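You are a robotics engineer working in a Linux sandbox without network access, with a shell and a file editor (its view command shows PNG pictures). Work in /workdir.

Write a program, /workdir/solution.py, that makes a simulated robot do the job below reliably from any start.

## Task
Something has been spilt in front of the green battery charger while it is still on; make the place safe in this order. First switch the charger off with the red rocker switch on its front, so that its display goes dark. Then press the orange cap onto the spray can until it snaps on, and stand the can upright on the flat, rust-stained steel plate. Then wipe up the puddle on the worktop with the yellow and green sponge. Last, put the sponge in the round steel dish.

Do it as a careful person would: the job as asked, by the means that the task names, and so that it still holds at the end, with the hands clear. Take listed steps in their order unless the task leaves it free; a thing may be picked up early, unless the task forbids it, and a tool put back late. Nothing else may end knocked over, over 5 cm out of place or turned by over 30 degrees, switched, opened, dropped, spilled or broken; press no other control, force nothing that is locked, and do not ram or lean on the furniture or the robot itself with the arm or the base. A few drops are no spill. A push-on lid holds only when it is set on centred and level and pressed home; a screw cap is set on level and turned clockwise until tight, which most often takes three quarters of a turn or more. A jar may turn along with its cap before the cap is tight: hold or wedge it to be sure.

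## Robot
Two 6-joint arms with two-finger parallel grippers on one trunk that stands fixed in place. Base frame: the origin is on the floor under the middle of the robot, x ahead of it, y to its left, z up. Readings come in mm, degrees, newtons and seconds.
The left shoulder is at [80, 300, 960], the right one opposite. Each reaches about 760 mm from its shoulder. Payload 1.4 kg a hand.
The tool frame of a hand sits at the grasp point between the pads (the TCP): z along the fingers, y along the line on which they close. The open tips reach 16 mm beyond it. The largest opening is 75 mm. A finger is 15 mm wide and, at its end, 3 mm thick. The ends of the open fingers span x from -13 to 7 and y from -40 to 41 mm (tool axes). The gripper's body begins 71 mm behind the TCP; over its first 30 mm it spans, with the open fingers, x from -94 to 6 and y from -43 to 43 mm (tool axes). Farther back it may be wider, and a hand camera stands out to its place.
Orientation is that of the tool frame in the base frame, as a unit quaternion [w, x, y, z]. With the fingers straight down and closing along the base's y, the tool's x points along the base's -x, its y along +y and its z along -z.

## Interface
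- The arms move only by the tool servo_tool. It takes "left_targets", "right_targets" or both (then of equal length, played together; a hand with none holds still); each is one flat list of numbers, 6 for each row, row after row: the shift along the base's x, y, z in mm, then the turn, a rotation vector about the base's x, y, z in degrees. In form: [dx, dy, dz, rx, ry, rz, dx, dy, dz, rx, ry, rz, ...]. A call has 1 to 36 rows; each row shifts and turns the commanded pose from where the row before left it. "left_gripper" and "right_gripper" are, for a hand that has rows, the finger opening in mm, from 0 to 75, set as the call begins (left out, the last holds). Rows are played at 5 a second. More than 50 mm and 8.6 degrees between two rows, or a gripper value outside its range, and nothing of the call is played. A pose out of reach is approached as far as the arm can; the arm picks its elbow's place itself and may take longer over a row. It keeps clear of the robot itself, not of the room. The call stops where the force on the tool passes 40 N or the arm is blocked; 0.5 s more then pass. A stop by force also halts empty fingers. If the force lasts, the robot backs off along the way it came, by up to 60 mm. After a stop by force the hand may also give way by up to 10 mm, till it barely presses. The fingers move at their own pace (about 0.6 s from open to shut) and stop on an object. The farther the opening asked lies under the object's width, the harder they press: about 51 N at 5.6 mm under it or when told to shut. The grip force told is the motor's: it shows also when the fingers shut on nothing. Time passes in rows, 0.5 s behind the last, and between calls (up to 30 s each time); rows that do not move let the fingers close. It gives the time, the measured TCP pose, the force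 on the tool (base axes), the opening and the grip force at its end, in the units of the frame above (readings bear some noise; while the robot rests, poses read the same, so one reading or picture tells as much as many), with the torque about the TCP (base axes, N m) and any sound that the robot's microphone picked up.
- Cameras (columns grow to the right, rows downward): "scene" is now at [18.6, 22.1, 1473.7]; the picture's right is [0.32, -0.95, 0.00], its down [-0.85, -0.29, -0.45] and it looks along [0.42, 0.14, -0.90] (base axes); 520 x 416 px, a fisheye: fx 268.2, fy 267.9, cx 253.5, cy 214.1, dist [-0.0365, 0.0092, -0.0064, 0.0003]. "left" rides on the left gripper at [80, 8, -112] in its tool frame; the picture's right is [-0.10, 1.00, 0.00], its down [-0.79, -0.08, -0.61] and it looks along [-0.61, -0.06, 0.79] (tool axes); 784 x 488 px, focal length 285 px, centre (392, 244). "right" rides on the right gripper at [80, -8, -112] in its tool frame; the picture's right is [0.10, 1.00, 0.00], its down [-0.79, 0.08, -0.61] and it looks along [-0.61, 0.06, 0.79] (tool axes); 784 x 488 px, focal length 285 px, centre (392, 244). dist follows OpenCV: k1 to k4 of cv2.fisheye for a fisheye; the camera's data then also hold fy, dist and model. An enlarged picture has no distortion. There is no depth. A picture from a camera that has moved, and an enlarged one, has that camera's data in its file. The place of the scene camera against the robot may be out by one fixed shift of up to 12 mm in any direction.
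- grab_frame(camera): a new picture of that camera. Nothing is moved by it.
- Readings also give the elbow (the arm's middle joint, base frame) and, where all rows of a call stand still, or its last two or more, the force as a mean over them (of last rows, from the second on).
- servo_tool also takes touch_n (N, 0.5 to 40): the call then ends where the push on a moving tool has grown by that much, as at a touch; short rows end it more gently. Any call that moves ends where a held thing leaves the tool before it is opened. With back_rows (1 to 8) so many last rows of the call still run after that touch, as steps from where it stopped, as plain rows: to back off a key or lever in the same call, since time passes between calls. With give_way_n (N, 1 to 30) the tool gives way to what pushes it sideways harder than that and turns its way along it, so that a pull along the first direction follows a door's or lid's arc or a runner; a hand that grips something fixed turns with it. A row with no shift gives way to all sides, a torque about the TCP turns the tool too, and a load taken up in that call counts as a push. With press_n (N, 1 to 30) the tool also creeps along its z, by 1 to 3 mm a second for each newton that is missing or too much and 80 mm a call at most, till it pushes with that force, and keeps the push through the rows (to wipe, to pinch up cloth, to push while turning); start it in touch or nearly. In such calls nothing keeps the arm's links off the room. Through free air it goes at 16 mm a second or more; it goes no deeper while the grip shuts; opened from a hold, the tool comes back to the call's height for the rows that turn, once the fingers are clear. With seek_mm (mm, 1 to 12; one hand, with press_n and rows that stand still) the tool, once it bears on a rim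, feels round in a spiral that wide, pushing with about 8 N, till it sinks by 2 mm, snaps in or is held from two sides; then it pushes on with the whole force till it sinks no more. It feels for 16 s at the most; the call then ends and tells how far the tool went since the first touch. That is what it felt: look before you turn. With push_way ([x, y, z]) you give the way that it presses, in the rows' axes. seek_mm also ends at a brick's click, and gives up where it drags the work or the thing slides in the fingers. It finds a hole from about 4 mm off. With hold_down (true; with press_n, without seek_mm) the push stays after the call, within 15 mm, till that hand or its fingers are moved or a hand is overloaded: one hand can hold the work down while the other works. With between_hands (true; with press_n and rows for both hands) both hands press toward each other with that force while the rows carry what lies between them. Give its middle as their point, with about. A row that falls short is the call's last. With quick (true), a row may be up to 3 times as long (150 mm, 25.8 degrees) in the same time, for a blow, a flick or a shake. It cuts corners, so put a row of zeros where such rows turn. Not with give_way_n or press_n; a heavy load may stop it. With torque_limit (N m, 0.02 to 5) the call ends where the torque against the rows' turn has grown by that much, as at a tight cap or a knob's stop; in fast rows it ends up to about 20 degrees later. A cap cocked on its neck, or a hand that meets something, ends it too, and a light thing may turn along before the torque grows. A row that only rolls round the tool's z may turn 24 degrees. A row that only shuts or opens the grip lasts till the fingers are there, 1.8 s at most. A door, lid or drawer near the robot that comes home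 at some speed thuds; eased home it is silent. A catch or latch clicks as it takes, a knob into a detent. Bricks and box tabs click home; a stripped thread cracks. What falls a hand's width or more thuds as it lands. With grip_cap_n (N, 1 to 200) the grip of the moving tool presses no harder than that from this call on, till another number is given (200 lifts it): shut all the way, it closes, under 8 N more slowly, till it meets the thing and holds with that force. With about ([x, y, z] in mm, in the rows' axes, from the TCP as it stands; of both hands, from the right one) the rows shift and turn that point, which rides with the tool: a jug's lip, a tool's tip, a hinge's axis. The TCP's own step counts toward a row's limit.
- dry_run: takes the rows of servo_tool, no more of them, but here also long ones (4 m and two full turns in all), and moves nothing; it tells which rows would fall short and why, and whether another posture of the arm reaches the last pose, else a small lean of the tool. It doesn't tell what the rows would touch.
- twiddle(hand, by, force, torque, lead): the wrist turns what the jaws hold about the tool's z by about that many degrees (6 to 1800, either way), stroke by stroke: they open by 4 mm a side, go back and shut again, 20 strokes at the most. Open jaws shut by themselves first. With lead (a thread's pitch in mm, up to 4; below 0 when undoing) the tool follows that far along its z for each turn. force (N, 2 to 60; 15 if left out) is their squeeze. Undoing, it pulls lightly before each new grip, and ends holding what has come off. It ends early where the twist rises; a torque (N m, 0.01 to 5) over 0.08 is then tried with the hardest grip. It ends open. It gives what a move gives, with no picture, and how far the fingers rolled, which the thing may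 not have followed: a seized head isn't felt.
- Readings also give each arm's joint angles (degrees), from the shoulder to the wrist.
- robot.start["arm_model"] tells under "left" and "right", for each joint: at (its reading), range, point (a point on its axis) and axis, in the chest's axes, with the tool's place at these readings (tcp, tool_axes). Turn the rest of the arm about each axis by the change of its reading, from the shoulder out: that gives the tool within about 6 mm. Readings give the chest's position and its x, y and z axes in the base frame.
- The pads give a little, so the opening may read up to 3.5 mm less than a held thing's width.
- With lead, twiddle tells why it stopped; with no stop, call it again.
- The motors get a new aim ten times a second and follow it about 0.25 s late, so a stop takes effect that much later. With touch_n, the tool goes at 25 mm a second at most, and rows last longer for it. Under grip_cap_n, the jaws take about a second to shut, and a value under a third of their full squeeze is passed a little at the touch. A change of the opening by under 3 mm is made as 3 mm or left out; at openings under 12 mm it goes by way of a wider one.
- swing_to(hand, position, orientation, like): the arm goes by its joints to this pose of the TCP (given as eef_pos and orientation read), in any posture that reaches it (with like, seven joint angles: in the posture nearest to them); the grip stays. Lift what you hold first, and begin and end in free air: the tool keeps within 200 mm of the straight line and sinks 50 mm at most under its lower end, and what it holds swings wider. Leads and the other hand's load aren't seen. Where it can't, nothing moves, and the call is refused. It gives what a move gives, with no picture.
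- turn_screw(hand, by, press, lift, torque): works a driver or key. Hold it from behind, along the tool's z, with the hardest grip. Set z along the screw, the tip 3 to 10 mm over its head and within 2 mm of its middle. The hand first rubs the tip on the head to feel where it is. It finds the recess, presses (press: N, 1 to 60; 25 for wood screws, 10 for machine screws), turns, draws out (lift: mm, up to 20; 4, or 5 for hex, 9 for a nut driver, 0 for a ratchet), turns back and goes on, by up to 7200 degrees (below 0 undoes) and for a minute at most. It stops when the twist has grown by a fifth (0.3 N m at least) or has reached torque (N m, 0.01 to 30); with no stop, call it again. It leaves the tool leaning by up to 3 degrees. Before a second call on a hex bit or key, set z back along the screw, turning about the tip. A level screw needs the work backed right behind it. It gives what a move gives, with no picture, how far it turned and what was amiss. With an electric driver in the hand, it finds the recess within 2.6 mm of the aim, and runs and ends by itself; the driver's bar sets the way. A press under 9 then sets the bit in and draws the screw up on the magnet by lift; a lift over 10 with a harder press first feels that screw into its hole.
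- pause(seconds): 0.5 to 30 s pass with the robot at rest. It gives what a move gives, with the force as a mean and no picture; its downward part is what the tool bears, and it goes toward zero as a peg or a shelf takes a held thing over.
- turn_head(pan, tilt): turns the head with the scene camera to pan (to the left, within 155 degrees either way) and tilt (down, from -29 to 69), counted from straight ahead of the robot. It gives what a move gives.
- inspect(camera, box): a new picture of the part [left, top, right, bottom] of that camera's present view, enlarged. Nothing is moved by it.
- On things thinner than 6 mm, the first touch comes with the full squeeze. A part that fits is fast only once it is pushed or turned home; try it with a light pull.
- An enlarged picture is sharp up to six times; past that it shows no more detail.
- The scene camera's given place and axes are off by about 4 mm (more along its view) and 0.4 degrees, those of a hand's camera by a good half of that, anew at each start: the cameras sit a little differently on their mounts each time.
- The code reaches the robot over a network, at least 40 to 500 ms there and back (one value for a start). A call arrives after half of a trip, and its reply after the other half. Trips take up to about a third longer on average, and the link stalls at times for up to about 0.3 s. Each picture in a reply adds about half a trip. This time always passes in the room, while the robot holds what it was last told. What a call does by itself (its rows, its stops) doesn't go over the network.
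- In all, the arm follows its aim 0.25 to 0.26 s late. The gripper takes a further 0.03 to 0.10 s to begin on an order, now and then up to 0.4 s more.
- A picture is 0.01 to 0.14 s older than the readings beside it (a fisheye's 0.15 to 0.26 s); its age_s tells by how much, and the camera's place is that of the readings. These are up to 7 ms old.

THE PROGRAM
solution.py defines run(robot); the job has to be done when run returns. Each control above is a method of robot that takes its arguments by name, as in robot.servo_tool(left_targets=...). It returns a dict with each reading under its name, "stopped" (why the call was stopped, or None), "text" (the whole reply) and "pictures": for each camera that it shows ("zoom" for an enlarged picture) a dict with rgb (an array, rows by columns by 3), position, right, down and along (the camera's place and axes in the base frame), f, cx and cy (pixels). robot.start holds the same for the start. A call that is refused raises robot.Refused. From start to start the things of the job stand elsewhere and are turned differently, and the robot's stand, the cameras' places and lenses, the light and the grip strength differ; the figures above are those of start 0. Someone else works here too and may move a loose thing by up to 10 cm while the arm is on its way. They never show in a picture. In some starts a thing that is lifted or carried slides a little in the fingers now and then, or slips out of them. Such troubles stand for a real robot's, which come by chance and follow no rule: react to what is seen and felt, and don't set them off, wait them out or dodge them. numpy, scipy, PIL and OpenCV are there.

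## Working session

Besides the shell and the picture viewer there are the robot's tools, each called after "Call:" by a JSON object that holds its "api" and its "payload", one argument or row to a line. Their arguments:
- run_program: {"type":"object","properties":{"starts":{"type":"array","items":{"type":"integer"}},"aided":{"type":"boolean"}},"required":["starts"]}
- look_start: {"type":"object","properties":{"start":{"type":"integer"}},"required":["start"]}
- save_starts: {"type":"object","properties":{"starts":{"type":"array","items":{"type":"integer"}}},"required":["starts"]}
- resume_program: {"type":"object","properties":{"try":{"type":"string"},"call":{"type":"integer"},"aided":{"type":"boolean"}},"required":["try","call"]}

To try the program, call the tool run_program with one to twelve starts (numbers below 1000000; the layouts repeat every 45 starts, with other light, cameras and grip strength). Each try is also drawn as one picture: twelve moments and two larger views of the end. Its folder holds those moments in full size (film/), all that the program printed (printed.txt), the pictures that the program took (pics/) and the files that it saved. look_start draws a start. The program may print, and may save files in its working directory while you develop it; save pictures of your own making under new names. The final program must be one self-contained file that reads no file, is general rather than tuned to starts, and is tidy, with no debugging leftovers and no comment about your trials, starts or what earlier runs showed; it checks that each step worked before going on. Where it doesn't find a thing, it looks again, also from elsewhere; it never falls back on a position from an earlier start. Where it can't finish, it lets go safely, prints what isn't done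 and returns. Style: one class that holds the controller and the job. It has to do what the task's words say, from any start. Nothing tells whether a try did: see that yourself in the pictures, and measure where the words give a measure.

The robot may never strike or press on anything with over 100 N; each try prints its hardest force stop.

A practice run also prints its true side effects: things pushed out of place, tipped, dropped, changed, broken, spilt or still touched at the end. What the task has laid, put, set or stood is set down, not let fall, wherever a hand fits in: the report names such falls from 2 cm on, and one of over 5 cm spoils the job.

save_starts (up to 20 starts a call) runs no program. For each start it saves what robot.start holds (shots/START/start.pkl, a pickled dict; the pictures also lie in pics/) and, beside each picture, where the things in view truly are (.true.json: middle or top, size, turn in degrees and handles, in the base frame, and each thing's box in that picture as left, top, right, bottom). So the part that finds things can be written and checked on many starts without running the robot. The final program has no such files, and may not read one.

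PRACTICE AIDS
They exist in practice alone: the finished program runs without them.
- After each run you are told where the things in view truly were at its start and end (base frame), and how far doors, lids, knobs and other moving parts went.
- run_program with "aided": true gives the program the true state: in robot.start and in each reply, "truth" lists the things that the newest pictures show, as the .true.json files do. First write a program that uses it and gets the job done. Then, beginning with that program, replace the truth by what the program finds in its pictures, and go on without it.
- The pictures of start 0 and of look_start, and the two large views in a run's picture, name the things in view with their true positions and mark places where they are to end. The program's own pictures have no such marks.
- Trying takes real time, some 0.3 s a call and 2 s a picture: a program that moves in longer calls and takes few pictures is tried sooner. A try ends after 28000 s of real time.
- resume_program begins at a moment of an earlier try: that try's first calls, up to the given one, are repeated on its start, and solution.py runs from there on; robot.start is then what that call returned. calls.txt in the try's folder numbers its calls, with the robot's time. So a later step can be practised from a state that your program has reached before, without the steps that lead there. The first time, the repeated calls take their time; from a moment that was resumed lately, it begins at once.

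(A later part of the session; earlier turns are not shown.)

```bash
cd /workdir; python3 dev/sum.py 053 | tail -40; cat runs/053_start189/log.txt | tail -120; cat runs/053_start189/printed.txt
```

```text
182 settles 42 x1.2 unmet [] [] press; click; snap; wet [1392]; wet None; DISH [2.6 6.4 -3.6] 0.75
183 settles 48 x1.4 unmet ['2.3/1.8', '2.9/1.8'] [] press; click; snap; wet [1431]; wet None; DISH [-5.2 5. 5.4] 0.72
184 settles 53 x1.3 unmet [] ['fit24_cap:0.61', 'fit38_cappedcan:0.45', 'fit43_cappedcan:0.42', 'fit45_cappedcan:0.42'] press; click; snap; wet [1426]; wet None; DISH [2.8 -1. 0.6] 0.68
185 settles 50 x1.3 unmet [] [] press; click; snap; stand_can ('the can has slid down in the fingers'); wet [1349]; wet None; DISH [0.8 0.4 -2.6] 0.74
186 settles 59 x1.4 unmet ['3.7/1.8', '5.8/1.8', '2.5/1.8', '2.8/1.6'] [] press; click; snap; stand_can ('the can has slid down in the fingers'); wet [1389]; wet None; DISH [4. -3. 0.6] 0.54
187 settles 53 x1.2 unmet [] [] press; click; snap; wet [1441]; wet None; DISH [-2.6 -4.6 -2.8] 0.72
188 settles 41 x1.4 unmet ['2.9/1.6'] [] press; click; snap; wet [1394]; wet None; DISH [2.2 -5.8 -3.8] 0.76
189 settles 48 x1.3 unmet ['10.4/1.8'] ['fit24_cap:0.61', 'fit37_cappedcan:0.41', 'fit41_cappedcan:0.43', 'fit42_cappedcan:0.41', 'fit43_cappedcan:0.42', 'fit45_cappedcan:0.41'] press; click; snap; wet [1353]; wipe ('the right hand does not get to its place'); wet None; DISH [6.8 -3.8 -2.2] 0.68
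190 settles 57 x1.1 unmet [] [] press; click; snap; stand_can ('the can has slid down in the fingers'); wet [1416]; wet None; DISH [0.2 -3.6 -6.2] 0.63
191 settles 51 x1.3 unmet [] ['fit24_cap:0.59'] press; click; snap; wet [1403]; wet None; DISH [2.4 -4.4 3.2] 0.74
192 settles 45 x1.2 unmet [] [] press; click; snap; wet [1390]; wet None; DISH [7.6 3.4 -5.6] 0.54
193 settles 43 x1.2 unmet [] [] press; click; snap; wet [1388]; wet None; DISH [2.6 5.6 -6.] 0.57
fit22_cap snap_cap/align_cap d [-0.4 0.2 -0.2] rot [-0.3 0.2 0.2] share 0.79
fit23_can snap_cap/align_cap d [-0.2 0.2 -0.3] rot [-0. -0. 0.1] share 1.00 shift [ 6. -4.3 2. ] skew [-1.8 0.3 -0. ]
t103 cap_can/snap_cap n8 [50.8 -10.7 3.1] > [548.1 198.7 1106.] op64 g52 SETTLE x1 w5 miss [-0.7 -1.3 1.4 0.2 -0.1 -0. ] bias [ 4.5 0.1 -1.4]
t105 cap_can/snap_cap n7 [43.5 -10.2 1.5] > [593.2 188.7 1100.9] op64 g51
t108 cap_can/snap_cap n5 [-2.1 -0.8 7.4] > [591.7 188.2 1106.1] op64 g51 SETTLE x2 w2.5 miss [-0.2 0.2 1.3 -0.1 -0.3 0.2] bias [ 2.9 -0.2 4.5]
t109 cap_can/snap_cap n4 [-0. 0. -24.] > [591.4 188.1 1081.5] op64 g52
fit24_cap snap_cap/align_cap d [0.5 -0. 0.4] rot [0.2 -0.5 -0.2] share 0.61
fit25_can snap_cap/align_cap d [1. -3.2 1.1] rot [0. -0. -0.] share 1.00 shift [ 5.1 -1.  0.9] skew [-1.9 0.3 -0. ]
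t113 cap_can/snap_cap n4 [1.4 -3.9 -10.1] > [589.3 188. 1076.7] op64 g52
t115 cap_can/snap_cap n5 [2.4 0.9 -3.1] > [591.6 188.4 1077.7] op64 g52
t117 cap_can/snap_cap n5 [-0.6 0. -0.7] > [592. 188.3 1076.7] op64 g52 SETTLE x3 w1.6 miss [-0.8 0.3 -0.8 0.1 0.1 0.1] bias [4.3 0.5 2.2]
t123 snap_cap/press n25 [0.8 -0.3 -6.5] > [592.9 188.4 1067.3] op64 g52 snap
t125 release/grip n5 [0. 0. 0.] > [592.9 188.9 1066.9] op75 g0
t128 snap_cap/release n8 [-94. 20.8 0.9] > [501.9 209. 1065.8] op75 g0
t133 park/travel n15 [-258.1 312. 43.2] > [238.9 520.3 1106.3] op75 g0 SETTLE x1 w9 miss [ 1.1 -0.3 3.7 0.8 0.1 0.1] bias [4.3 0.5 2.2]
SURVEY sc28 464.0 capped can [589.4 187.6] 0; charger [749.5 189.] -1; plate [553.6 318.8] 7; sponge [567.3 -270.9] 68; dish [630. -431.5] 0;
STEP stand_can
SURVEY sc31 464.0 capped can [589.4 187.6] 0; charger [749. 188.6] -1; plate [553.6 318.8] 7; sponge [567.3 -270.9] 68; dish [630. -431.5] 0;
t147 take_can/grip n5 [0. 0. 0.] > [238.7 520.5 1107.5] op75 g0
t152 take_can/travel n15 [253.7 -318.2 -84.2] > [493.9 203.4 1023.9] op75 g0 SETTLE x1 w9 miss [-3.  1.6 0.1 0.4 -0.  0.1] bias [4.3 0.5 2.2]
RECHECK sc32 mind_neighbours/recheck
fit33_cappedcan take_can/sight d [1.5 -0.1 -1.4] rot [-0. 0.1 -0.6] share 1.00 shift [ 3.6 -0.9 2.2] skew [-1.8 0.3 -0. ]
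t156 stand_can/take_can n6 [47.1 -5.3 -3.9] > [538.5 195.3 1026.] op75 g0 SETTLE x1 w3 miss [-0.3 1.4 -2.  0.2 0.5 0.4] bias [4.3 0.5 2.2]
RECHECK sc34 mind_neighbours/recheck
fit35_cappedcan take_can/sight d [2.1 1.7 0.2] rot [0.1 0. 0.8] share 0.96 shift [ 1.5 -2.7 2. ] skew [-1.9 0.2 -0. ]
t160 stand_can/take_can n7 [52.8 -6.6 -0.7] > [590. 185.9 1026.4] op75 g0
t162 stand_can/take_can n5 [-0.5 2. -2.2] > [589.6 189.3 1023.2] op75 g0 SETTLE x2 w2.2 miss [-0.3 -1.7 0.8 0.  0.1 -0.1] bias [ 3.8 2. -0. ]
t164 take_up/grip n5 [0. 0. 0.] > [589.6 189.2 1023.1] op65 g52
t166 stand_can/take_can n2 [6.3 0.7 14.9] > [590.7 189.9 1023.6] op65 g52
t168 stand_can/take_can n6 [-1.6 0. 32.] > [585.1 192.3 1039.8] op65 g52
t170 stand_can/take_can n3 [5.3 -4.9 15.] > [589.6 190.4 1048.] op65 g52 SETTLE x2 w5 miss [ 0. -1.2 2.1 -0.2 -0.2 -0.2] bias [ 7.8 -0.8 9.3]
RECHECK sc36 stand_can/recheck plate: 0mm 0.76;
fit37_cappedcan stand_can/carry_can d [-0. 1.3 -13.1] rot [0. 0. 0.6] share 0.41
t174 stand_can/carry_can n4 [-9.2 30.6 -7.] > [583.1 216.6 1042.3] op65 g52
t175 stand_can/carry_can n2 [-1. 1.1 7.6] > [582.5 219.6 1048.7] op65 g52 SETTLE x2 w5 miss [-0.4 -1.7 1.4 0.1 -0.1 -0.2] bias [ 6.9 0.4 16.3]
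fit38_cappedcan stand_can/carry_can d [1.4 0.3 1.4] rot [0. -0. -0.3] share 0.59
t178 stand_can/carry_can n4 [-7.5 29.1 -0.7] > [576.1 246.3 1052.2] op65 g52 SETTLE x1 w5 miss [-1.5 0.1 -2.1 0.2 0.3 -0.1] bias [ 6.9 0.4 16.3]
fit39_cappedcan stand_can/carry_can d [0.7 0.9 1.3] rot [0. 0. -0.3] share 0.57
t181 stand_can/carry_can n4 [-6.3 26.8 -0.2] > [569.2 273.5 1051.2] op65 g52 SETTLE x1 w5 miss [-0.9 -0.9 -1.1 0.2 0.2 -0.2] bias [ 6.9 0.4 16.3]
fit40_cappedcan stand_can/carry_can d [0.2 1.2 0.7] rot [0. 0. -0.3] share 0.57
t184 stand_can/carry_can n4 [-7.9 27.5 -0.2] > [561.7 300. 1052.] op65 g52 SETTLE x1 w5 miss [-1.2 -0.4 -1.9 0.2 0.1 -0.1] bias [ 6.9 0.4 16.3]
fit41_cappedcan stand_can/carry_can d [-0.3 1.5 -13.1] rot [-0. 0. 0.1] share 0.43
t186 stand_can/carry_can n2 [0.8 -0.3 16.2] > [561.6 300.7 1065.1] op65 g52 SETTLE x1 w5 miss [ 0.2 -1.2 -1.9 0.2 0.2 -0.1] bias [ 6.9 0.4 16.3]
fit42_cappedcan stand_can/carry_can d [0.4 -0. -0.] rot [0. 0. -0.] share 0.41
t189 stand_can/carry_can n3 [-8.1 20.5 -3.6] > [556.7 320.6 1066.4] op65 g52 SETTLE x1 w5 miss [-2.9 -1.7 -3.2 0.3 0.2 -0.2] bias [ 6.9 0.4 16.3]
fit43_cappedcan stand_can/carry_can d [0.1 -0.2 0.] rot [0. 0. -0.1] share 0.42
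RECHECK sc44 stand_can/recheck plate: 0mm 0.62;
fit45_cappedcan stand_can/carry_can d [0. -0.1 0.] rot [0. 0. -0.] share 0.41
t194 stand_can/set_down n4 [0.4 -1.7 -4.7] > [554.4 319. 1059.1] op65 g52 SETTLE x1 w3.5 miss [-0.6 -0.1 -0.9 0.4 -0.2 0.1] bias [ 6.9 0.4 16.3]
t200 set_down/press n26 [-4.6 -0.2 -24.8] > [546.1 319.5 1037.9] op65 g52
t202 release/grip n5 [0. 0. 0.] > [552.9 319. 1045.6] op75 g0
t205 set_down/release n8 [-99. -4.5 -7.] > [462.9 313.8 1060.6] op75 g0
t209 park/travel n12 [-215.5 204. 68.6] > [243.2 518.9 1125.8] op75 g0
t210 park/travel n2 [-2.4 1.5 -16.3] > [241.4 520.6 1111.2] op75 g0 SETTLE x2 w9 miss [-1.4 -0.6 -1.2 0.4 0.3 0.2] bias [4. 1.3 2. ]
SURVEY sc48 464.0 charger [749. 188.6] -1; capped can [551.9 321.4] 0; plate [553.4 318.9] 7; sponge [567.3 -270.9] 68; dish [630. -431.5] 0;
STEP wipe
SURVEY sc51 464.0 charger [748.8 188.4] -1; capped can [551.8 321.4] 0; plate [553.4 318.9] 7; sponge [567.3 -270.9] 68; dish [630. -431.5] 0;
WET sc52 [1353] [584. -126.2]
SURVEY sc55 464.0 charger [748.9 188.4] -1; capped can [551.8 321.4] 0; plate [553.5 318.9] 7; sponge [567.3 -270.9] 68; dish [630. -431.5] 0;
t235 grasp_sponge/grip n5 [0. 0. 0.] > [234.7 -523.4 1110.3] op75 g0
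t240 grasp_sponge/travel n18 [313.7 228.6 -111.9] > [547.7 -295.9 1000.5] op75 g0 SETTLE x1 w9 miss [ 7.9 0.  1.1 0.6 -0.8 -0. ] bias [0. 0. 0.]
RECHECK sc56 mind_neighbours/recheck dish: unseen;
fit57_sponge grasp_sponge/sight d [-4. -4.5 -5.6] rot [-1.2 1.7 0.2] share 0.91 shift [1.2 2.4 4.7] skew [ 1.2 -1.7 0. ]
t246 take_sponge/grasp_sponge n6 [10.3 21.2 -47.5] > [563.3 -269.9 963.] op75 g0
t247 take_sponge/grasp_sponge n4 [3.5 -1. -1.6] > [565.3 -270.6 957.8] op75 g0 SETTLE x2 w4 miss [ 2. -0.3 2.3 0.1 -0.2 -0. ] bias [ 3.6 -0.9 -2.6]
RECHECK sc58 mind_neighbours/recheck dish: unseen;
fit59_sponge grasp_sponge/sight d [0.2 -2.3 -0.4] rot [-0.2 -0. -0.1] share 0.85 shift [1.1 4.6 5. ] skew [ 1.4 -1.7 -0. ]
t251 take_sponge/grasp_sponge n5 [0.3 -3.5 -0.4] > [565.6 -271.3 959.1] op75 g0
t254 take_sponge/grasp_sponge n5 [1.5 0.7 3.6] > [567.9 -271.6 954.6] op75 g0
t256 take_sponge/grasp_sponge n5 [-0.4 0.9 4.6] > [565.4 -270.2 959.1] op75 g0
t258 take_sponge/grasp_sponge n5 [1.8 -0.8 -0.3] > [569.4 -271.6 970.2] op75 g0 SETTLE x4 w1.8 miss [ -2.1  0.7 -10.2  0.2  0.7  0.1] bias [ 4.5 0.2 -5.2]
TROUBLE wipe RuntimeError('the right hand does not get to its place')
STEP regroup
t260 regroup/grip n5 [0. 0. 0.] > [241.3 520. 1109.9] op75 g0
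t262 regroup/grip n5 [0. 0. 0.] > [569.3 -271.6 969.8] op75 g0
t264 park/travel n2 [-9.6 -12.6 27.4] > [560.7 -284.6 991.2] op75 g0 SETTLE x1 w9 miss [-0.4 0.9 -0.2 0.1 0. -0.2] bias [ 4.5 0.2 -5.2]
t269 park/travel n17 [-322. -235.2 116.9] > [238.1 -517.2 1104.8] op75 g0 SETTLE x1 w9 miss [ 1.9 -2.8 5.2 -1.2 0.1 -0.5] bias [ 4.5 0.2 -5.2]
STEP wipe
SURVEY sc62 464.0 charger [749.5 189.] -1; capped can [551.8 321.4] 0; plate [553.7 319.] 7; sponge [567.3 -270.9] 68; dish [630. -431.5] 0;
t277 grasp_sponge/grip n5 [0. 0. 0.] > [237.1 -521.8 1100.3] op75 g0
t282 grasp_sponge/travel n18 [319.1 230.6 -107.9] > [556. -296.3 997.7] op75 g0 SETTLE x1 w9 miss [-0.3 0.4 3.9 0.3 -0.2 -0.1] bias [ 4.5 0.2 -5.2]
RECHECK sc63 mind_neighbours/recheck dish: unseen;
fit64_sponge grasp_sponge/sight d [-3.9 -4.2 -5.6] rot [-1.2 1.7 0.3] share 0.93 shift [1.2 2.2 4.9] skew [ 1.2 -1.7 0. ]
t287 take_sponge/grasp_sponge n6 [10.2 21.4 -47.8] > [568.3 -271.1 957.9] op75 g0 SETTLE x1 w4 miss [-1.  0.2 2.2 0.1 -0. -0.2] bias [ 4.5 0.2 -5.2]
RECHECK sc65 mind_neighbours/recheck dish: unseen;
fit66_sponge grasp_sponge/sight d [0.3 -0.4 -0.3] rot [-0.2 -0.1 -0.1] share 0.84 shift [1. 2.4 5.1] skew [ 1.5 -1.6 -0. ]
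t291 take_sponge/grasp_sponge n5 [0.3 -0.2 2.8] > [567.2 -270.2 952.5] op75 g0
t293 take_sponge/grasp_sponge n5 [0.1 -1. 6.8] > [567.9 -271.1 959.1] op75 g0 SETTLE x2 w1.8 miss [-0.6 0.2 0.9 0.1 -0.2 0.1] bias [ 4.6 -0.4 1.5]
RECHECK sc67 mind_neighbours/recheck dish: unseen;
fit68_sponge grasp_sponge/sight d [-0.2 -0.4 0.5] rot [-0. -0. -0.1] share 0.84 shift [1.2 2.8 4.7] skew [ 1.5 -1.6 -0. ]
t297 take_sponge/grasp_sponge n5 [-0.2 -0.4 -27.3] > [567.5 -270.9 928.7] op75 g0
STOP stopped in row 3 (right hand): the held thing left the tool; the comma
t301 take_up/grip n5 [0. 0. 0.] > [569.6 -270.6 935.9] op35 g10
t302 take_sponge/grasp_sponge n3 [2.2 0.3 27.8] > [573.2 -271.5 960.] op35 g11
t304 hold_sponge_aside/take_sponge n3 [3.5 -0.9 27.3] > [576.1 -270.5 991.8] op35 g10
t306 hold_sponge_aside/travel n3 [16.4 -26.6 26.9] > [591.1 -294.3 1021.2] op35 g10 SETTLE x1 w9 miss [-1.6 -0.9 -4. -0.7 0.5 0.3] bias [ 4.6 -0.4 1.5]
t311 hold_sponge_aside/travel n19 [-20. -268.6 8.9] > [575.3 -563.1 1028.8] op35 g10 SETTLE x1 w9 miss [-5.1 -0.7 -2.9 -0.7 0.5 0.3] bias [ 4.6 -0.4 1.5]
SURVEY sc72 464.0 charger [749.9 189.4] -1; capped can [551.8 321.4] 0; plate [553.2 318.9] 7; dish [631.5 -431.5] 0;
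t325 scrub/travel n27 [-22.1 506.3 -35.7] > [550.3 -62.4 989.6] op35 g10 SETTLE x1 w9 miss [-3.  1.5 0.3 -0.7 0.6 0.3] bias [ 4.6 -0.4 1.5]
RECHECK sc73 mind_neighbours/recheck
t328 wipe/scrub n5 [-0.8 -0.6 -37.9] > [551.5 -61.2 958.6] op35 g10 SETTLE x1 w6 miss [-4.2 0.3 -2.7 -0.6 0.5 0.2] bias [ 4.6 -0.4 1.5]
t353 wipe/scrub n105 [27.8 9.4 21.4] > [577.7 -52.8 959.7] op35 g10
t357 hold_sponge_aside/travel n7 [-3.2 -98.2 37.6] > [576.1 -147.4 1003.8] op35 g10 SETTLE x1 w9 miss [-2.6 1.6 6.4 -0.3 -0.8 0.4] bias [ 4.6 -0.4 1.5]
t363 hold_sponge_aside/travel n22 [0.4 -415.8 14.5] > [574.2 -565. 1029.2] op35 g10 SETTLE x1 w9 miss [-2.5 1.2 -3.3 -0.6 0.3 0.2] bias [ 4.6 -0.4 1.5]
SURVEY sc79 464.0 charger [750.2 189.5] -1; capped can [551.9 321.4] 0; plate [553.4 318.9] 7; dish [631.5 -431.5] 0;
WET sc80 None
STEP stow_sponge
t373 hold_sponge_aside/travel n2 [-0.4 0.2 3.9] > [575.7 -565.1 1028.4] op35 g10 SETTLE x1 w9 miss [-4.  1.3 -2.5 -0.5 0.6 0.1] bias [ 4.6 -0.4 1.5]
SURVEY sc84 464.0 charger [749.5 188.9] -1; capped can [551.9 321.4] 0; plate [553.6 318.9] 7; dish [631.5 -431.5] 0;
t383 stow_sponge/travel n8 [59. 129.1 -6.3] > [631.8 -437.1 1025.7] op35 g10 SETTLE x1 w9 miss [-2.2 0.4 -2.2 -0.7 0.3 0.1] bias [ 4.6 -0.4 1.5]
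t385 stow_sponge/travel n3 [2.5 3.8 -25.6] > [635. -432.6 995.7] op35 g10 SETTLE x1 w9 miss [-2.8 -1.1 -1.8 -0.6 0.3 0.2] bias [ 4.6 -0.4 1.5]
DISH [6.8 -3.8 -2.2] 0.68
t389 stow_sponge/set_down n5 [0.4 -4.6 -38.8] > [635.5 -434.2 965.9] op35 g10
t391 stow_sponge/set_down n4 [-2.5 -3.2 -7.2] > [633.9 -437.5 958.7] op35 g10 SETTLE x2 w3.5 miss [-0.7 1.4 1.2 0.  0.1 0.2] bias [ 2.5 -2.1 -3.9]
t397 set_down/press n26 [0.5 -1.3 -12.5] > [637.3 -439.9 948.5] op35 g10
t399 release/grip n5 [0. 0. 0.] > [637.4 -439.5 948.5] op75 g0
t401 set_down/release n4 [3.9 -2.1 47.8] > [638.6 -440.4 977.2] op75 g0
t404 park/travel n3 [-21.2 -4.2 44.2] > [619.3 -448.3 1021.3] op75 g0 SETTLE x1 w9 miss [-2.8 3.5 7.6 -0.1 -0.7 0.4] bias [ 2.5 -2.1 -3.9]
t408 park/travel n15 [-377.8 -72.3 72.6] > [241.1 -521.6 1106.2] op75 g0 SETTLE x1 w9 miss [-1.1 1.6 3.8 0.2 0.1 0.1] bias [ 2.5 -2.1 -3.9]
SURVEY sc89 464.0 charger [749.3 188.8] -1; capped can [551.8 321.4] 0; plate [553.6 319.] 7; sponge [649.9 -447.7] 169; dish [630. -431.5] 0;
Trouble: the right hand does not get to its place.
The job is done.
```

```bash
cd /workdir; cat dev/build.sh; wc -l dev/p*.py; cat dev/p6_job.py
```

```text
#!/bin/bash
cd /workdir/dev; cat p0_head.py p1_geom.py p2_vis.py p3_shapes.py p4_arm.py p5_find.py p6_job.py "$@" > ../solution.py; python3 -m pyflakes ../solution.py 2>/dev/null; python3 -c "exec(open('../solution.py').read())"
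   40 dev/p0_head.py
   66 dev/p1_geom.py
  199 dev/p2_old.py
  221 dev/p2_vis.py
   15 dev/p3_shapes.py
  119 dev/p4_arm.py
  163 dev/p5_find.py
  132 dev/p5_old.py
  860 dev/p6_job.py
   23 dev/plateset.py
   19 dev/probe.py
 1857 total
# ---------------------------------------------------------------- the controller and the job

OUTLINES = {"cap": cap_outline, "can": can_outline, "capped can": capped_can_outline, "rocker": rocker_outline,
            "charger": charger_side_outline, "sponge": sponge_outline}
SPOTTERS = {"charger": spot_charger, "can": spot_can, "cap": spot_cap, "capped can": spot_capped_can,
            "plate": spot_plate, "sponge": spot_sponge, "dish": spot_dish}
LOADS = {"cap": CAP_SHAPE[::9], "capped can": CAN_SHAPE[::9], "sponge": SPONGE_SHAPE[::3]}
# By how many degrees a picture may put a thing's lean right, where its outline tells little of that.
TILT_SLACK = {"can": 1.0, "capped can": 0.4}
# The height of each thing's middle, and the radius of a ball that holds it.
BALLS = {"cap": (23, 42), "can": (85, 95), "capped can": (85, 95), "rocker": (0, 25), "charger": (66, 150),
         "plate": (6, 95), "sponge": (16, 60), "dish": (21, 80)}


class Job:
    """Makes the place safe. All poses are kept in the frame in which the scene camera sees the things."""

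    def __init__(self, robot):
        self.robot, self.now = robot, robot.start
        self.things, self.edge, self.puddle = {}, None, None
        self.head_view, self.mounts = None, {}
        self.heard, self.clicked, self.snapped = "", False, False
        self.doubted, self.slide_limit = set(), 20
        self.dice = np.random.default_rng(0)
        self.load, self.held = dict.fromkeys(SIDE), dict.fromkeys(SIDE)
        self.aim = {hand: self.reading(hand) for hand in SIDE}
        self.force = {hand: np.zeros(3) for hand in SIDE}
        self.senses = {hand: np.zeros(6) for hand in SIDE}
        self.bias = {hand: np.zeros(6) for hand in SIDE}
        self.shift = {hand: np.zeros(3) for hand in SIDE}
        self.skew = {hand: np.eye(3) for hand in SIDE}

    # ------------------------------------------------------------ moving

    def reading(self, hand):
        """The tool's pose as the motors tell it."""
        w, x, y, z = self.now[hand + "_orientation"]
        return np.array(self.now[hand + "_eef_pos"], float), Rotation.from_quat([x, y, z, w]).as_matrix()

    def pose(self, hand):
        """The tool's pose, corrected by what its camera has seen."""
        place, axes = self.reading(hand)
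        return place + self.shift[hand], self.skew[hand] @ axes

    def opening(self, hand):
        return self.now[hand + "_opening"]

    def servo(self, hand, aims, **options):
        """Plays rows that lead the commanded pose through some poses, and keeps track of where that ends."""
        while aims:
            poses = [self.aim[hand]]
            for aim in aims:
                way = step_between(poses[-1], aim)
                count = int(max(np.linalg.norm(way[:3]) / 45, np.linalg.norm(way[3:]) / 8)) + 1
                poses += zip(*between(poses[-1], aim, count))
            rows = np.array([step_between(*pair) for pair in zip(poses, poses[1:37])]).round(4)
            self.now = self.robot.servo_tool(**{hand + "_targets": rows.ravel().tolist()}, **options)
            self.heard += str(self.now.get("heard", ""))
            self.aim[hand], aims = poses[len(rows)], poses[len(rows) + 1:]
            short = re.search(r"out of reach.*?row (\d+).*?short by ([\d.]+) mm and ([\d.]+) deg", self.now["text"])
            if self.now["stopped"]:
                self.aim[hand] = self.reading(hand)
                lost = re.search(r"row (\d+).*left the tool", self.now["stopped"])
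                if lost and self.gripping(hand):
                    aims = poses[int(lost[1]) + 1:]
                elif rows.any():
                    raise RuntimeError(f"the {hand} arm was stopped ({self.now['stopped']})")
            elif short:
                row, (place, axes) = rows[int(short[1]) - 1], poses[int(short[1])]
                missing = float(short[2]) + float(short[3])
                share = min(missing / (np.linalg.norm(row.reshape(2, 3), axis=1).sum() + 0.1), 1)
                self.aim[hand] = place - share * row[:3], turn(-share * row[3:]) @ axes
                aims = poses[int(short[1]) + 1:]
                if missing > 10:
                    raise RuntimeError(f"the {hand} arm does not reach so far")

    def grip(self, hand, opening):
        self.servo(hand, [self.aim[hand]] * 5, **{hand + "_gripper": opening})

    def follow(self, hand, path):
        """Leads the tool through poses, a row for each, exerting the force that goes with each."""
        old, aims, bias = self.reading(hand), [], self.bias[hand]
        for place, axes, force in path:
            new = place - self.shift[hand], self.skew[hand].T @ axes
            self.senses[hand] = np.clip(self.senses[hand] + joint_turns(hand, old, new) / 0.3, -1, 1)
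            aims.append(aim_for(hand, new[0] + bias[:3], turn(bias[3:]) @ new[1], force, self.senses[hand]))
            old = new
        self.force[hand] = np.zeros(3)
        self.servo(hand, aims)
        self.force[hand] = np.array(path[-1][2], float)

    def line(self, hand, start, goal, step):
        """The straight path between two poses, by so many mm a row."""
        way = step_between(start, goal)
        count = int(max(np.linalg.norm(way[:3]), 4.2 * np.linalg.norm(way[3:])) / step) + 1
        return [(*pose, self.force[hand]) for pose in zip(*between(start, goal, count))]

    def move(self, hand, place, axes=None, step=30.0):
        here = self.pose(hand)
        self.follow(hand, self.line(hand, here, (place, here[1] if axes is None else axes), step))

    def settle(self, hand, place, axes, way, within=1.8, step=15.0):
        """Comes to a pose along a direction; on a miss it comes again the same way, so that friction acts the same."""
        run_up, bias, short = (place - 14 * way, axes), self.bias[hand], 0.0
        for _ in range(4):
            path = self.line(hand, self.pose(hand), run_up, step)
            self.follow(hand, path + self.line(hand, run_up, (place, axes), 6))
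            miss = step_between(self.pose(hand), (place, axes))
            if np.linalg.norm(miss[:3]) < within and np.linalg.norm(miss[3:]) < 0.6 * within:
                return
            if short > 7 and miss[:3] @ way > max(0.65 * short, 7):
                self.bias[hand] = bias
                self.move(hand, place - (short + 14) * way, axes, step)
                raise RuntimeError(f"something is in the {hand} hand's way")
            short = miss[:3] @ way
            self.bias[hand] = np.clip(self.bias[hand] + 0.9 * miss, -BIAS_LIMIT, BIAS_LIMIT)
        if np.linalg.norm(miss[:3]) > within + 7:
            raise RuntimeError(f"the {hand} hand does not get to its place")

    def press(self, hand, way, depth, force):
        """Goes a few mm along a direction, builds up a force there without losing the pose, and eases off.

        If the arm is stopped meanwhile, the hand comes back to that pose without the force.
        """
        place, axes = self.pose(hand)
        path = [(place + d * way, axes, self.force[hand]) for d in np.linspace(0, depth, int(depth / 4) + 2)[1:]]
        shares = np.r_[np.arange(1, 13) / 12, 1, 1, 1, np.arange(8)[::-1] / 8]
        starts = np.where(np.arange(len(shares)) < 12, 1 - shares, 0)[:, None] * self.force[hand]
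        path += [(place + depth * way, axes, push) for push in starts + shares[:, None] * force * way]
        self.heard = ""
        try:
            self.follow(hand, path)
        except RuntimeError:
            self.move(hand, place + depth * way, axes, 6)

    def obstacles(self, *left_out):
        found = {"worktop": [solid([self.edge + 500, 0], 0, size=(1000, 3000))]}
        for name, (place, axes) in self.things.items():
            found[name] = solids_of(name, place, heading(axes[:, 0]))
        return [obstacle for name in found if name not in left_out for obstacle in found[name]]

    def spheres(self, hand):
        """Spheres in tool axes that cover the hand and what it holds."""
        spheres = hand_spheres(hand, self.opening(hand))
        if not self.load[hand]:
            return spheres
        points = self.held[hand][0] + LOADS[self.load[hand]] @ self.held[hand][1].T
        return np.vstack([spheres, np.c_[points, np.zeros(len(points))]])

    def room(self, hand, places, axes):
        return arm_posture(hand, places - self.shift[hand], axes)[3]

    def radial(self, hand, place):
        return heading(place - self.shift[hand] - arm_foot(hand))

    def eased(self, hand, place, axes):
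        """A pose on the way to the work, turned as little as it takes to give the joints room."""
        turns = grid(np.arange(0, 21, 4), np.arange(-16, 17, 4)) @ np.array([level(self.radial(hand, place) - 90), UP])
        frames = turn(turns) @ axes
        gap = clearance(hand, np.tile(place, (len(frames), 1)), frames, self.spheres(hand), self.obstacles())
        room = self.room(hand, place, frames)
        score = np.minimum(room, 16) + np.minimum(gap, 20) - 0.3 * np.linalg.norm(turns, axis=1)
        return place, frames[np.argmax(score)]

    def travel(self, hand, place, axes, step=30.0):
        """Goes to a pose by the two stops that keep the hand and its load best clear of everything and in reach."""
        ends, obstacles, spheres = (self.pose(hand), (place, axes)), self.obstacles(), self.spheres(hand)

        def stops(detour):
            return [(p + row[:3], turn(row[3:]) @ a) for (p, a), row in zip(ends, detour) if row.any()] + [ends[1]]

        def cost(detour):
            legs = list(zip([ends[0], *stops(detour)], stops(detour)))
            lengths = np.array([np.linalg.norm(step_between(*leg) * [1, 1, 1, 3, 3, 3]) for leg in legs])
            counts = np.int32(lengths / 15) + 1
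            places, frames = (np.vstack(part) for part in zip(*(between(*leg, n) for leg, n in zip(legs, counts))))
            tight = np.maximum(40 - clearance(hand, places, frames, spheres, obstacles), 0) / 13
            short = np.maximum(14 - self.room(hand, places, frames), 0) / 4
            return 60 * len(legs) + np.repeat(lengths / counts, counts) @ (1 + tight ** 4 + short ** 4)

        heights = np.array([end[0][2] for end in ends])
        detours = [np.zeros((2, 6))]
        for rise, back in grid([0, 30, 60, 100, 150, 200], [0, 50, 110]):
            shifts = np.outer(max(heights.max(), heights.min() + rise) - heights, UP)
            detours.append(np.c_[shifts - [back * unit(a[:, 2] * [1, 1, 0]) for _, a in ends], np.zeros((2, 3))])
        least, best = min(((cost(detour), detour) for detour in detours), key=lambda pair: pair[0])
        free = [1, 1, 1, 0, 0, 0.25] if self.load[hand] else [1, 1, 1, 0.25, 0.25, 0.25]
        for count, spread in enumerate(np.linspace(50, 10, 200)):
            detour = best.copy()
            detour[count % 2] += spread * self.dice.standard_normal(6) * free
            least, best = min((least, best), (cost(detour), detour), key=lambda pair: pair[0])
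        for stop in stops(best):
            self.settle(hand, *stop, np.zeros(3), 9, step)

    def unfold(self):
        """Brings both hands up from in front of the bench and out of the scene camera's view."""
        x, y, z, w = Rotation.from_matrix(tool_axes(0, 20)).as_quat().tolist()
        for hand, side in SIDE.items():
            for _ in range(8):
                with contextlib.suppress(self.robot.Refused):
                    self.now = self.robot.swing_to(hand=hand, position=[270, 310 * side, 1000],
                                                   orientation=[w, x, y, z], like=[0, -23, 0, 119, 64, 90, 0])
                    self.aim[hand] = self.reading(hand)
                    self.move(hand, *parking(hand))
                    break

    def park(self, hand):
        """Takes the hand out of the scene camera's view, keeping what it holds upright."""
        (place, axes), here = parking(hand), self.pose(hand)
        if self.load[hand]:
            axes = turn([0, 0, heading(axes[:, 1]) - heading(here[1][:, 1])]) @ here[1]
        if self.edge and apart(place, here[0]) > 40:
            self.travel(hand, place, axes)

    # ------------------------------------------------------------ seeing

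    def turn_head(self, pan, tilt):
        self.now = self.robot.turn_head(pan=pan, tilt=tilt)
        self.head_view = self.robot.grab_frame(camera="scene")["pictures"]["scene"]

    def mount(self, hand):
        """A hand camera's whole view, in tool axes."""
        if hand not in self.mounts:
            place, axes = self.reading(hand)
            pic = self.robot.grab_frame(camera=hand)["pictures"][hand]
            self.mounts[hand] = carried(pic, axes.T, -axes.T @ place)
        return self.mounts[hand]

    def look(self, camera, middle, radius):
        """An enlarged picture of the ball round a point."""
        if camera == "scene":
            view = self.head_view
        else:
            place, axes = self.pose(camera)
            view = carried(self.mount(camera), axes, place)
        way = unit(middle - view["position"])
        across = unit(np.cross(view["down"], way))
        rim = project(view, middle + ring(radius, 0) @ np.array([across, np.cross(way, across), way]))
        size = np.array(view["rgb"].shape[1::-1])
        low = np.clip(rim.min(0), 0, size - 40)
        box = [int(v) for v in (*low, *np.clip(rim.max(0), low + 40, size))]
        pic = self.robot.inspect(camera=camera, box=box)["pictures"]["zoom"]
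        if camera != "scene":
            pic = carried(pic, self.skew[camera], place - self.skew[camera] @ self.reading(camera)[0])
        return develop(pic)

    def survey(self, *names):
        """Finds everything on the worktop anew; looks on, also from elsewhere, for the things named."""
        found = {}
        for pan, tilt in HEAD_POSES:
            self.turn_head(pan, tilt)
            for aside in (aside for aside in (0, 340, -340) if aside * pan >= 0):
                pic = self.look("scene", np.array([620, aside, WORKTOP + 40]), 260)
                self.edge = self.edge or spot_edge(pic)
                for name, spot in SPOTTERS.items():
                    seen = spot(pic)
                    if seen and (name not in found or seen[2] > found[name][2]):
                        found[name] = seen
            if self.edge and all(name in found for name in names):
                break
        found = {name: seen[:2] for name, seen in found.items()}
        self.things.update(found)
        for name in names:
            if name not in found:
                raise RuntimeError(f"the {name} is not to be seen")
< truncated lines 280-596 >
..., 5, 6)

    def carry_can(self, hand, foot):
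        """Brings the can's foot to a place in short stages, minding after each how it hangs in the fingers."""
        for _ in range(30):
            self.check_held(hand)
            here = self.held_pose(hand)[0]
            way = (foot - here) * [1, 1, 0]
            beside = min(distance_to(obstacle, np.r_[here[:2], WORKTOP]) for obstacle in self.obstacles("worktop"))
            if self.pose(hand)[0][2] - here[2] > CAN_GRIP + self.slide_limit and beside > CAN_RADIUS + 8:
                self.slide_limit += 10
                self.press(hand, -UP, max(here[2] - WORKTOP, 1), 2.5)
                self.release(hand)
                raise RuntimeError("the can has slid down in the fingers")
            if abs(foot[2] - here[2]) > 8:
                goal = here + (foot[2] - here[2]) * UP
            elif np.linalg.norm(way) > 5:
                goal = foot - way * max(1 - 28 / np.linalg.norm(way), 0)
            else:
                return
            yaw = np.clip(self.turn_outward(hand, goal), -8, 8)
            self.settle(hand, *self.pose_for_held(hand, goal, yaw), np.zeros(3), 5, 12)
        raise RuntimeError("the can does not get over the plate")

    def stand_can(self, hand="left"):
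        if self.load[hand]:
            self.survey("plate")
        else:
            self.survey("capped can", "plate")
            self.take_can(hand)
        top = self.things["plate"][0] + PLATE_SIZE[2] * UP
        if apart(self.pose(hand)[0], top) > 260:
            self.travel(hand, *self.pose_for_held(hand, top + CAN_LIFT * UP, self.turn_outward(hand, top)))
        for _ in range(2):
            self.recheck(self.things["plate"][0])
            self.carry_can(hand, self.things["plate"][0] + CAN_LIFT * UP)
        self.set_down(hand, self.things["plate"][0] + PLATE_SIZE[2] * UP)
        self.park(hand)
        self.survey("capped can", "plate")
        if apart(self.raised("capped can", PLATE_SIZE[2]), self.things["plate"][0]) > 30:
            raise RuntimeError("the can is not on the plate")

    # ------------------------------------------------------------ the sponge

    def sponge_grasps(self, hand, sponge, choices):
        """Tool poses across a sponge's width, for rows of yaw, lean, side tilt and two offsets, and their merit."""
        place, angle = sponge[0], heading(sponge[1][:, 0])
        yaw, lean, tilt, along, across = choices.T
        frames = (turn(np.outer(yaw + angle, UP)) @ turn(np.outer(tilt, [1, 0, 0]))
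                  @ turn(np.outer(-lean, [0, 1, 0])) @ tool_axes(0, 0))
        spheres, obstacles = hand_spheres(hand, 75), self.obstacles("sponge", "worktop")
        lowest = np.min((spheres[:, :3] @ frames.swapaxes(1, 2))[..., 2] - spheres[:, 3], 1)
        height = np.maximum(9 - lowest, SPONGE_GRIP)
        places = place + np.c_[along, across, height] @ turn([0, 0, angle]).T
        merit = np.min([clearance(hand, places, frames, spheres, obstacles), self.room(hand, places, frames),
                        self.room(hand, places + 45 * UP, frames) + 8], 0).clip(None, 25)
        body = solids_of("sponge", place, angle)
        tight = np.maximum(5.5 - clearance(hand, places, frames, spheres, body), 0)
        shallow = np.maximum(np.abs(along) + 25 * np.abs(np.sin(np.radians(yaw))) - 40, 0)
        flaws = np.c_[tilt, wrap(yaw, 180), along, across, tight, shallow, height - SPONGE_GRIP]
        return places, frames, merit - np.abs(flaws) @ [0.2, 0.15, 0.15, 0.1, 2.5, 3, 2]

    def working_grasp(self, hand, sponge):
        """The best grasp with which the sponge, kept flat, can also be brought past the puddle and into the dish."""
        choices = grid([-3, 0, 3, 177, 180, 183], np.arange(40, 57, 2), [0], [-14, 0, 14], [0])
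        places, frames, merit = self.sponge_grasps(hand, sponge, choices)
        puddle = self.puddle.mean(0)
        for foot in (self.things["dish"][0] + (DISH_HEIGHT + 12) * UP, puddle + 45 * level(self.radial(hand, puddle))):
            onward = turn(np.outer(self.radial(hand, foot) - np.array([heading(f[:, 2]) for f in frames]), UP))
            there = foot + (onward @ (places - sponge[0])[..., None])[..., 0]
            merit = np.minimum(merit, self.room(hand, there, onward @ frames))
        return choices[np.argmax(merit)], merit.max()

    def plan_turn(self, hand):
        """A grasp, a place and a turn with which the sponge can be laid so that the hand can work with it."""
        sponge = self.things["sponge"]
        choices = grid(np.add.outer([0, 180], np.arange(-32, 33, 8)).ravel(), np.arange(-24, 55, 6),
                       [-6, 0, 6], [-32, -18, 0, 18, 32], [0])
        for spread in (1, 1, 0.7, 0.5, 0.3, 0):
            choices = choices[np.argsort(-self.sponge_grasps(hand, sponge, choices)[2])[:60]]
            if spread:
                choices = np.vstack([choices, *(choices + spread * self.dice.normal(0, [4, 4, 3, 5, 3], (12, 60, 5)))])
        merit, plans = self.sponge_grasps(hand, sponge, choices)[2], []
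        for spot in self.free_spots(sponge[0], 62, "sponge")[:60:4]:
            for yaw in range(-90, 91, 15):
                laid = spot, turn([0, 0, yaw]) @ sponge[1]
                both = np.minimum(merit, self.sponge_grasps(hand, laid, choices)[2] + 3)
                effort = 0.03 * (apart(spot, sponge[0]) + abs(yaw))
                worth = both.max() + min(self.working_grasp(hand, laid)[1], 20) - effort
                plans.append((worth, both.max(), choices[np.argmax(both)], spot, yaw))
        if not plans or max(plans, key=lambda plan: plan[0])[1] < -20:
            raise RuntimeError("there is no free way to the sponge")
        return max(plans, key=lambda plan: plan[0])[2:]

    def grasp_sponge(self, hand, choice, opening):
        def grasp():
            return [part[0] for part in self.sponge_grasps(hand, self.things["sponge"], choice[None])[:2]]

        place, axes = grasp()
        self.grip(hand, 75)
        self.travel(hand, *self.eased(hand, place - 35 * axes[:, 2] + 48 * UP, axes))
        self.sight(hand, "sponge", 36)
        for within in (4, 1.8):
            place, axes = grasp()
            self.settle(hand, place + 28 * UP, axes, -UP, within)
            self.sight(hand, "sponge", 10)
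        place, axes = grasp()
        self.move(hand, place, axes, 6)
        high = self.pose(hand)[0][2] - place[2]
        if high > 3:
            self.move(hand, place - min(high, 7) * UP, axes, 6)
        if self.pose(hand)[0][2] - place[2] > 6:
            raise RuntimeError("the fingers do not get round the sponge")
        self.take_up(hand, "sponge", opening)
        self.move(hand, self.pose(hand)[0] + 20 * UP, step=10)
        if not self.gripping(hand):
            self.move(hand, place, step=10)
            self.release(hand)
            raise RuntimeError("the fingers have no good hold of the sponge")

    def take_sponge(self, hand):
        """Takes the sponge to work with it, after laying it better if the hand cannot take it so as it lies."""
        choice, merit = self.working_grasp(hand, self.things["sponge"])
        if merit < 10:
            choice, spot, yaw = self.plan_turn(hand)
            self.grasp_sponge(hand, choice, 44)
            self.place_held(hand, spot + 15 * UP, 4, yaw)
            self.set_down(hand, spot)
            self.park(hand)
            self.survey("sponge", "dish")
            choice, merit = self.working_grasp(hand, self.things["sponge"])
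            if merit < 5:
                raise RuntimeError("the sponge lies badly for the hand")
        self.grasp_sponge(hand, choice, 33)
        self.move(hand, self.pose(hand)[0] + 30 * UP, step=15)

    def hold_sponge_aside(self, hand):
        """Holds the sponge where the arm hides neither the dish nor the puddle, and finds the things anew."""
        if not self.load[hand]:
            self.survey("sponge", "dish")
            self.take_sponge(hand)
        beside = np.maximum(self.things["dish"][0] + [-60, 130 * SIDE[hand], 90], [self.edge + 60, -620, 0])
        self.travel(hand, *self.pose_for_held(hand, beside, self.turn_outward(hand, beside)), 20)
        self.check_held(hand)
        self.survey("dish")

    def wet_patches(self, near, radius):
        """The wet patches of the worktop round a point, the largest first."""
        patches = wet_points(self.look("scene", near, radius), self.obstacles("worktop"))
        return [patch for patch in patches if 15 < patch.mean(0)[0] - self.edge < 260]

    def find_puddle(self):
        for pan, tilt in HEAD_POSES:
            self.turn_head(pan, tilt)
            patches = self.wet_patches(np.array([self.edge + 130, 0, WORKTOP]), 260)
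            if patches and len(patches[0]) > 150:
                return np.vstack([patch for patch in patches if apart(patch.mean(0), patches[0].mean(0)) < 100])
        raise RuntimeError("the puddle is not to be seen")

    def scrub(self, hand, wet):
        """Rubs the sponge to and fro over some points with a light push, lane by lane, from the side off the dish."""
        middle = (wet.min(0) + wet.max(0)) / 2
        out, push = level(self.radial(hand, middle)), 4.0
        side = np.cross(UP, out)
        side *= np.copysign(1, (self.things["dish"][0] - middle) @ side)
        lane, stroke = np.abs((wet - middle) @ np.c_[out, side]).max(0) + [-15, 40]
        place, axes = self.pose_for_held(hand, middle, self.turn_outward(hand, middle))
        spheres, obstacles, stations = self.spheres(hand), self.obstacles("worktop"), []
        for offset in np.linspace(-max(lane, 12), max(lane, 12), max(int(lane / 20) + 2, 3)):
            line = place + offset * out + np.outer(np.arange(-stroke, stroke + 5, 10), side)
            frames = np.array([axes] * len(line))
            line = line[(clearance(hand, line, frames, spheres, obstacles) > 8) & (self.room(hand, line, frames) > 8)]
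            stations += [*line, *line[-2::-1]]
        if len(stations) < 3:
            raise RuntimeError("there is no room to wipe")
        self.travel(hand, stations[0] + (DISH_HEIGHT + 12) * UP, axes, 20)
        self.mind_neighbours(middle)
        self.settle(hand, stations[0] + 20 * UP, axes, -UP, 6)
        self.check_held(hand)
        drags = 0.6 * push * uniform_filter1d(unit(np.diff(stations, axis=0, prepend=stations[:1])), 3, axis=0)
        path = [(stations[0] + rise * UP, axes, np.zeros(3)) for rise in (15, 10, 5, 0)]
        path += [(stations[0], axes, -share * push * UP) for share in (0.33, 0.66)]
        path += [(station, axes, drag - push * UP) for station, drag in zip(stations, drags)]
        path += [(stations[-1], axes, share * path[-1][2]) for share in (0.66, 0.33, 0)]
        self.follow(hand, path + [(stations[-1] + rise * UP, axes, np.zeros(3)) for rise in (10, 20, 30)])
        self.check_held(hand)

    def wipe(self, hand="right"):
        if self.puddle is None:
            self.survey("sponge", "dish")
            self.puddle = self.find_puddle()
        wet, middle = [self.puddle], self.puddle.mean(0)
        self.hold_sponge_aside(hand)
        for _ in range(3):
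            self.scrub(hand, np.vstack(wet))
            self.hold_sponge_aside(hand)
            wet = [patch for patch in self.wet_patches(middle, 130) if apart(patch.mean(0), middle) < 100]
            if not wet:
                return
        raise RuntimeError("the worktop is still wet")

    def stow_sponge(self, hand="right"):
        self.hold_sponge_aside(hand)
        dish = self.things["dish"][0]
        above = dish + (DISH_HEIGHT + 16) * UP
        self.travel(hand, *self.pose_for_held(hand, above, self.turn_outward(hand, dish)), 20)
        self.check_held(hand)
        seen, vote = fit_dish(self.look(hand, above, 130), dish)
        if vote > 0.5 and apart(seen, dish) < 24:
            dish = np.r_[seen[:2], WORKTOP]
        else:
            self.doubt("dish")
        self.set_down(hand, dish + DISH_FLOOR * UP - SPONGE_CREEP * level(self.radial(hand, dish)))
        self.park(hand)
        self.survey("sponge", "dish")
        if apart(self.raised("sponge", DISH_FLOOR), self.things["dish"][0]) > 25:
            raise RuntimeError("the sponge is not in the dish")

    # ------------------------------------------------------------ the whole job

    def regroup(self):
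        """After a mishap: notes what the hands still hold and takes them out of the way."""
        for hand in SIDE:
            if self.load[hand] and not self.gripping(hand):
                self.load[hand] = None
            if not self.load[hand]:
                self.force[hand] = np.zeros(3)
                self.grip(hand, 75)
            self.park(hand)
            if not self.load[hand]:
                self.shift[hand], self.skew[hand] = np.zeros(3), np.eye(3)

    def let_go(self):
        """Sets down what the hands hold on a free part of the worktop."""
        for hand in SIDE:
            if self.load[hand]:
                self.survey()
                spots = self.free_spots(np.array([self.edge + 90, 100 * SIDE[hand], WORKTOP]), 55)
                if not len(spots):
                    raise RuntimeError(f"there is no room for the {self.load[hand]}")
                poses = [self.pose_for_held(hand, spot, self.turn_outward(hand, spot)) for spot in spots]
                places, frames = (np.array(part) for part in zip(*poses))
                gaps = [clearance(hand, places - back * unit(frames[..., 2] * [1, 1, 0]), frames,
                                  hand_spheres(hand, 75), self.obstacles("worktop")) for back in (0, 50, 100)]
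                best = np.argmax(np.min([*gaps, 2 * self.room(hand, places, frames)], 0).clip(None, 40))
                self.travel(hand, places[best] + 25 * UP, frames[best])
                self.set_down(hand, spots[best])
                self.park(hand)

    def attempt(self, action):
        """Runs an action and tells whether it went through."""
        try:
            action()
        except (RuntimeError, LookupError, ValueError, self.robot.Refused) as trouble:
            print(f"Trouble: {trouble}.")
            return False
        return True

    def run(self):
        steps = {"switch the charger off": self.switch_off, "press the cap onto the can": self.cap_can,
                 "stand the can on the plate": self.stand_can, "wipe up the puddle": self.wipe,
                 "put the sponge in the dish": self.stow_sponge}
        self.attempt(self.unfold)
        for words, step in list(steps.items()):
            self.doubted.clear()
            for _ in range(5):
                if self.attempt(step):
                    del steps[words]
                    break
                self.attempt(self.regroup)
            else:
                self.attempt(self.let_go)
                print("Not done: " + "; ".join(steps) + ".")
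                return
        print("The job is done.")


def run(robot):
    Job(robot).run()
```

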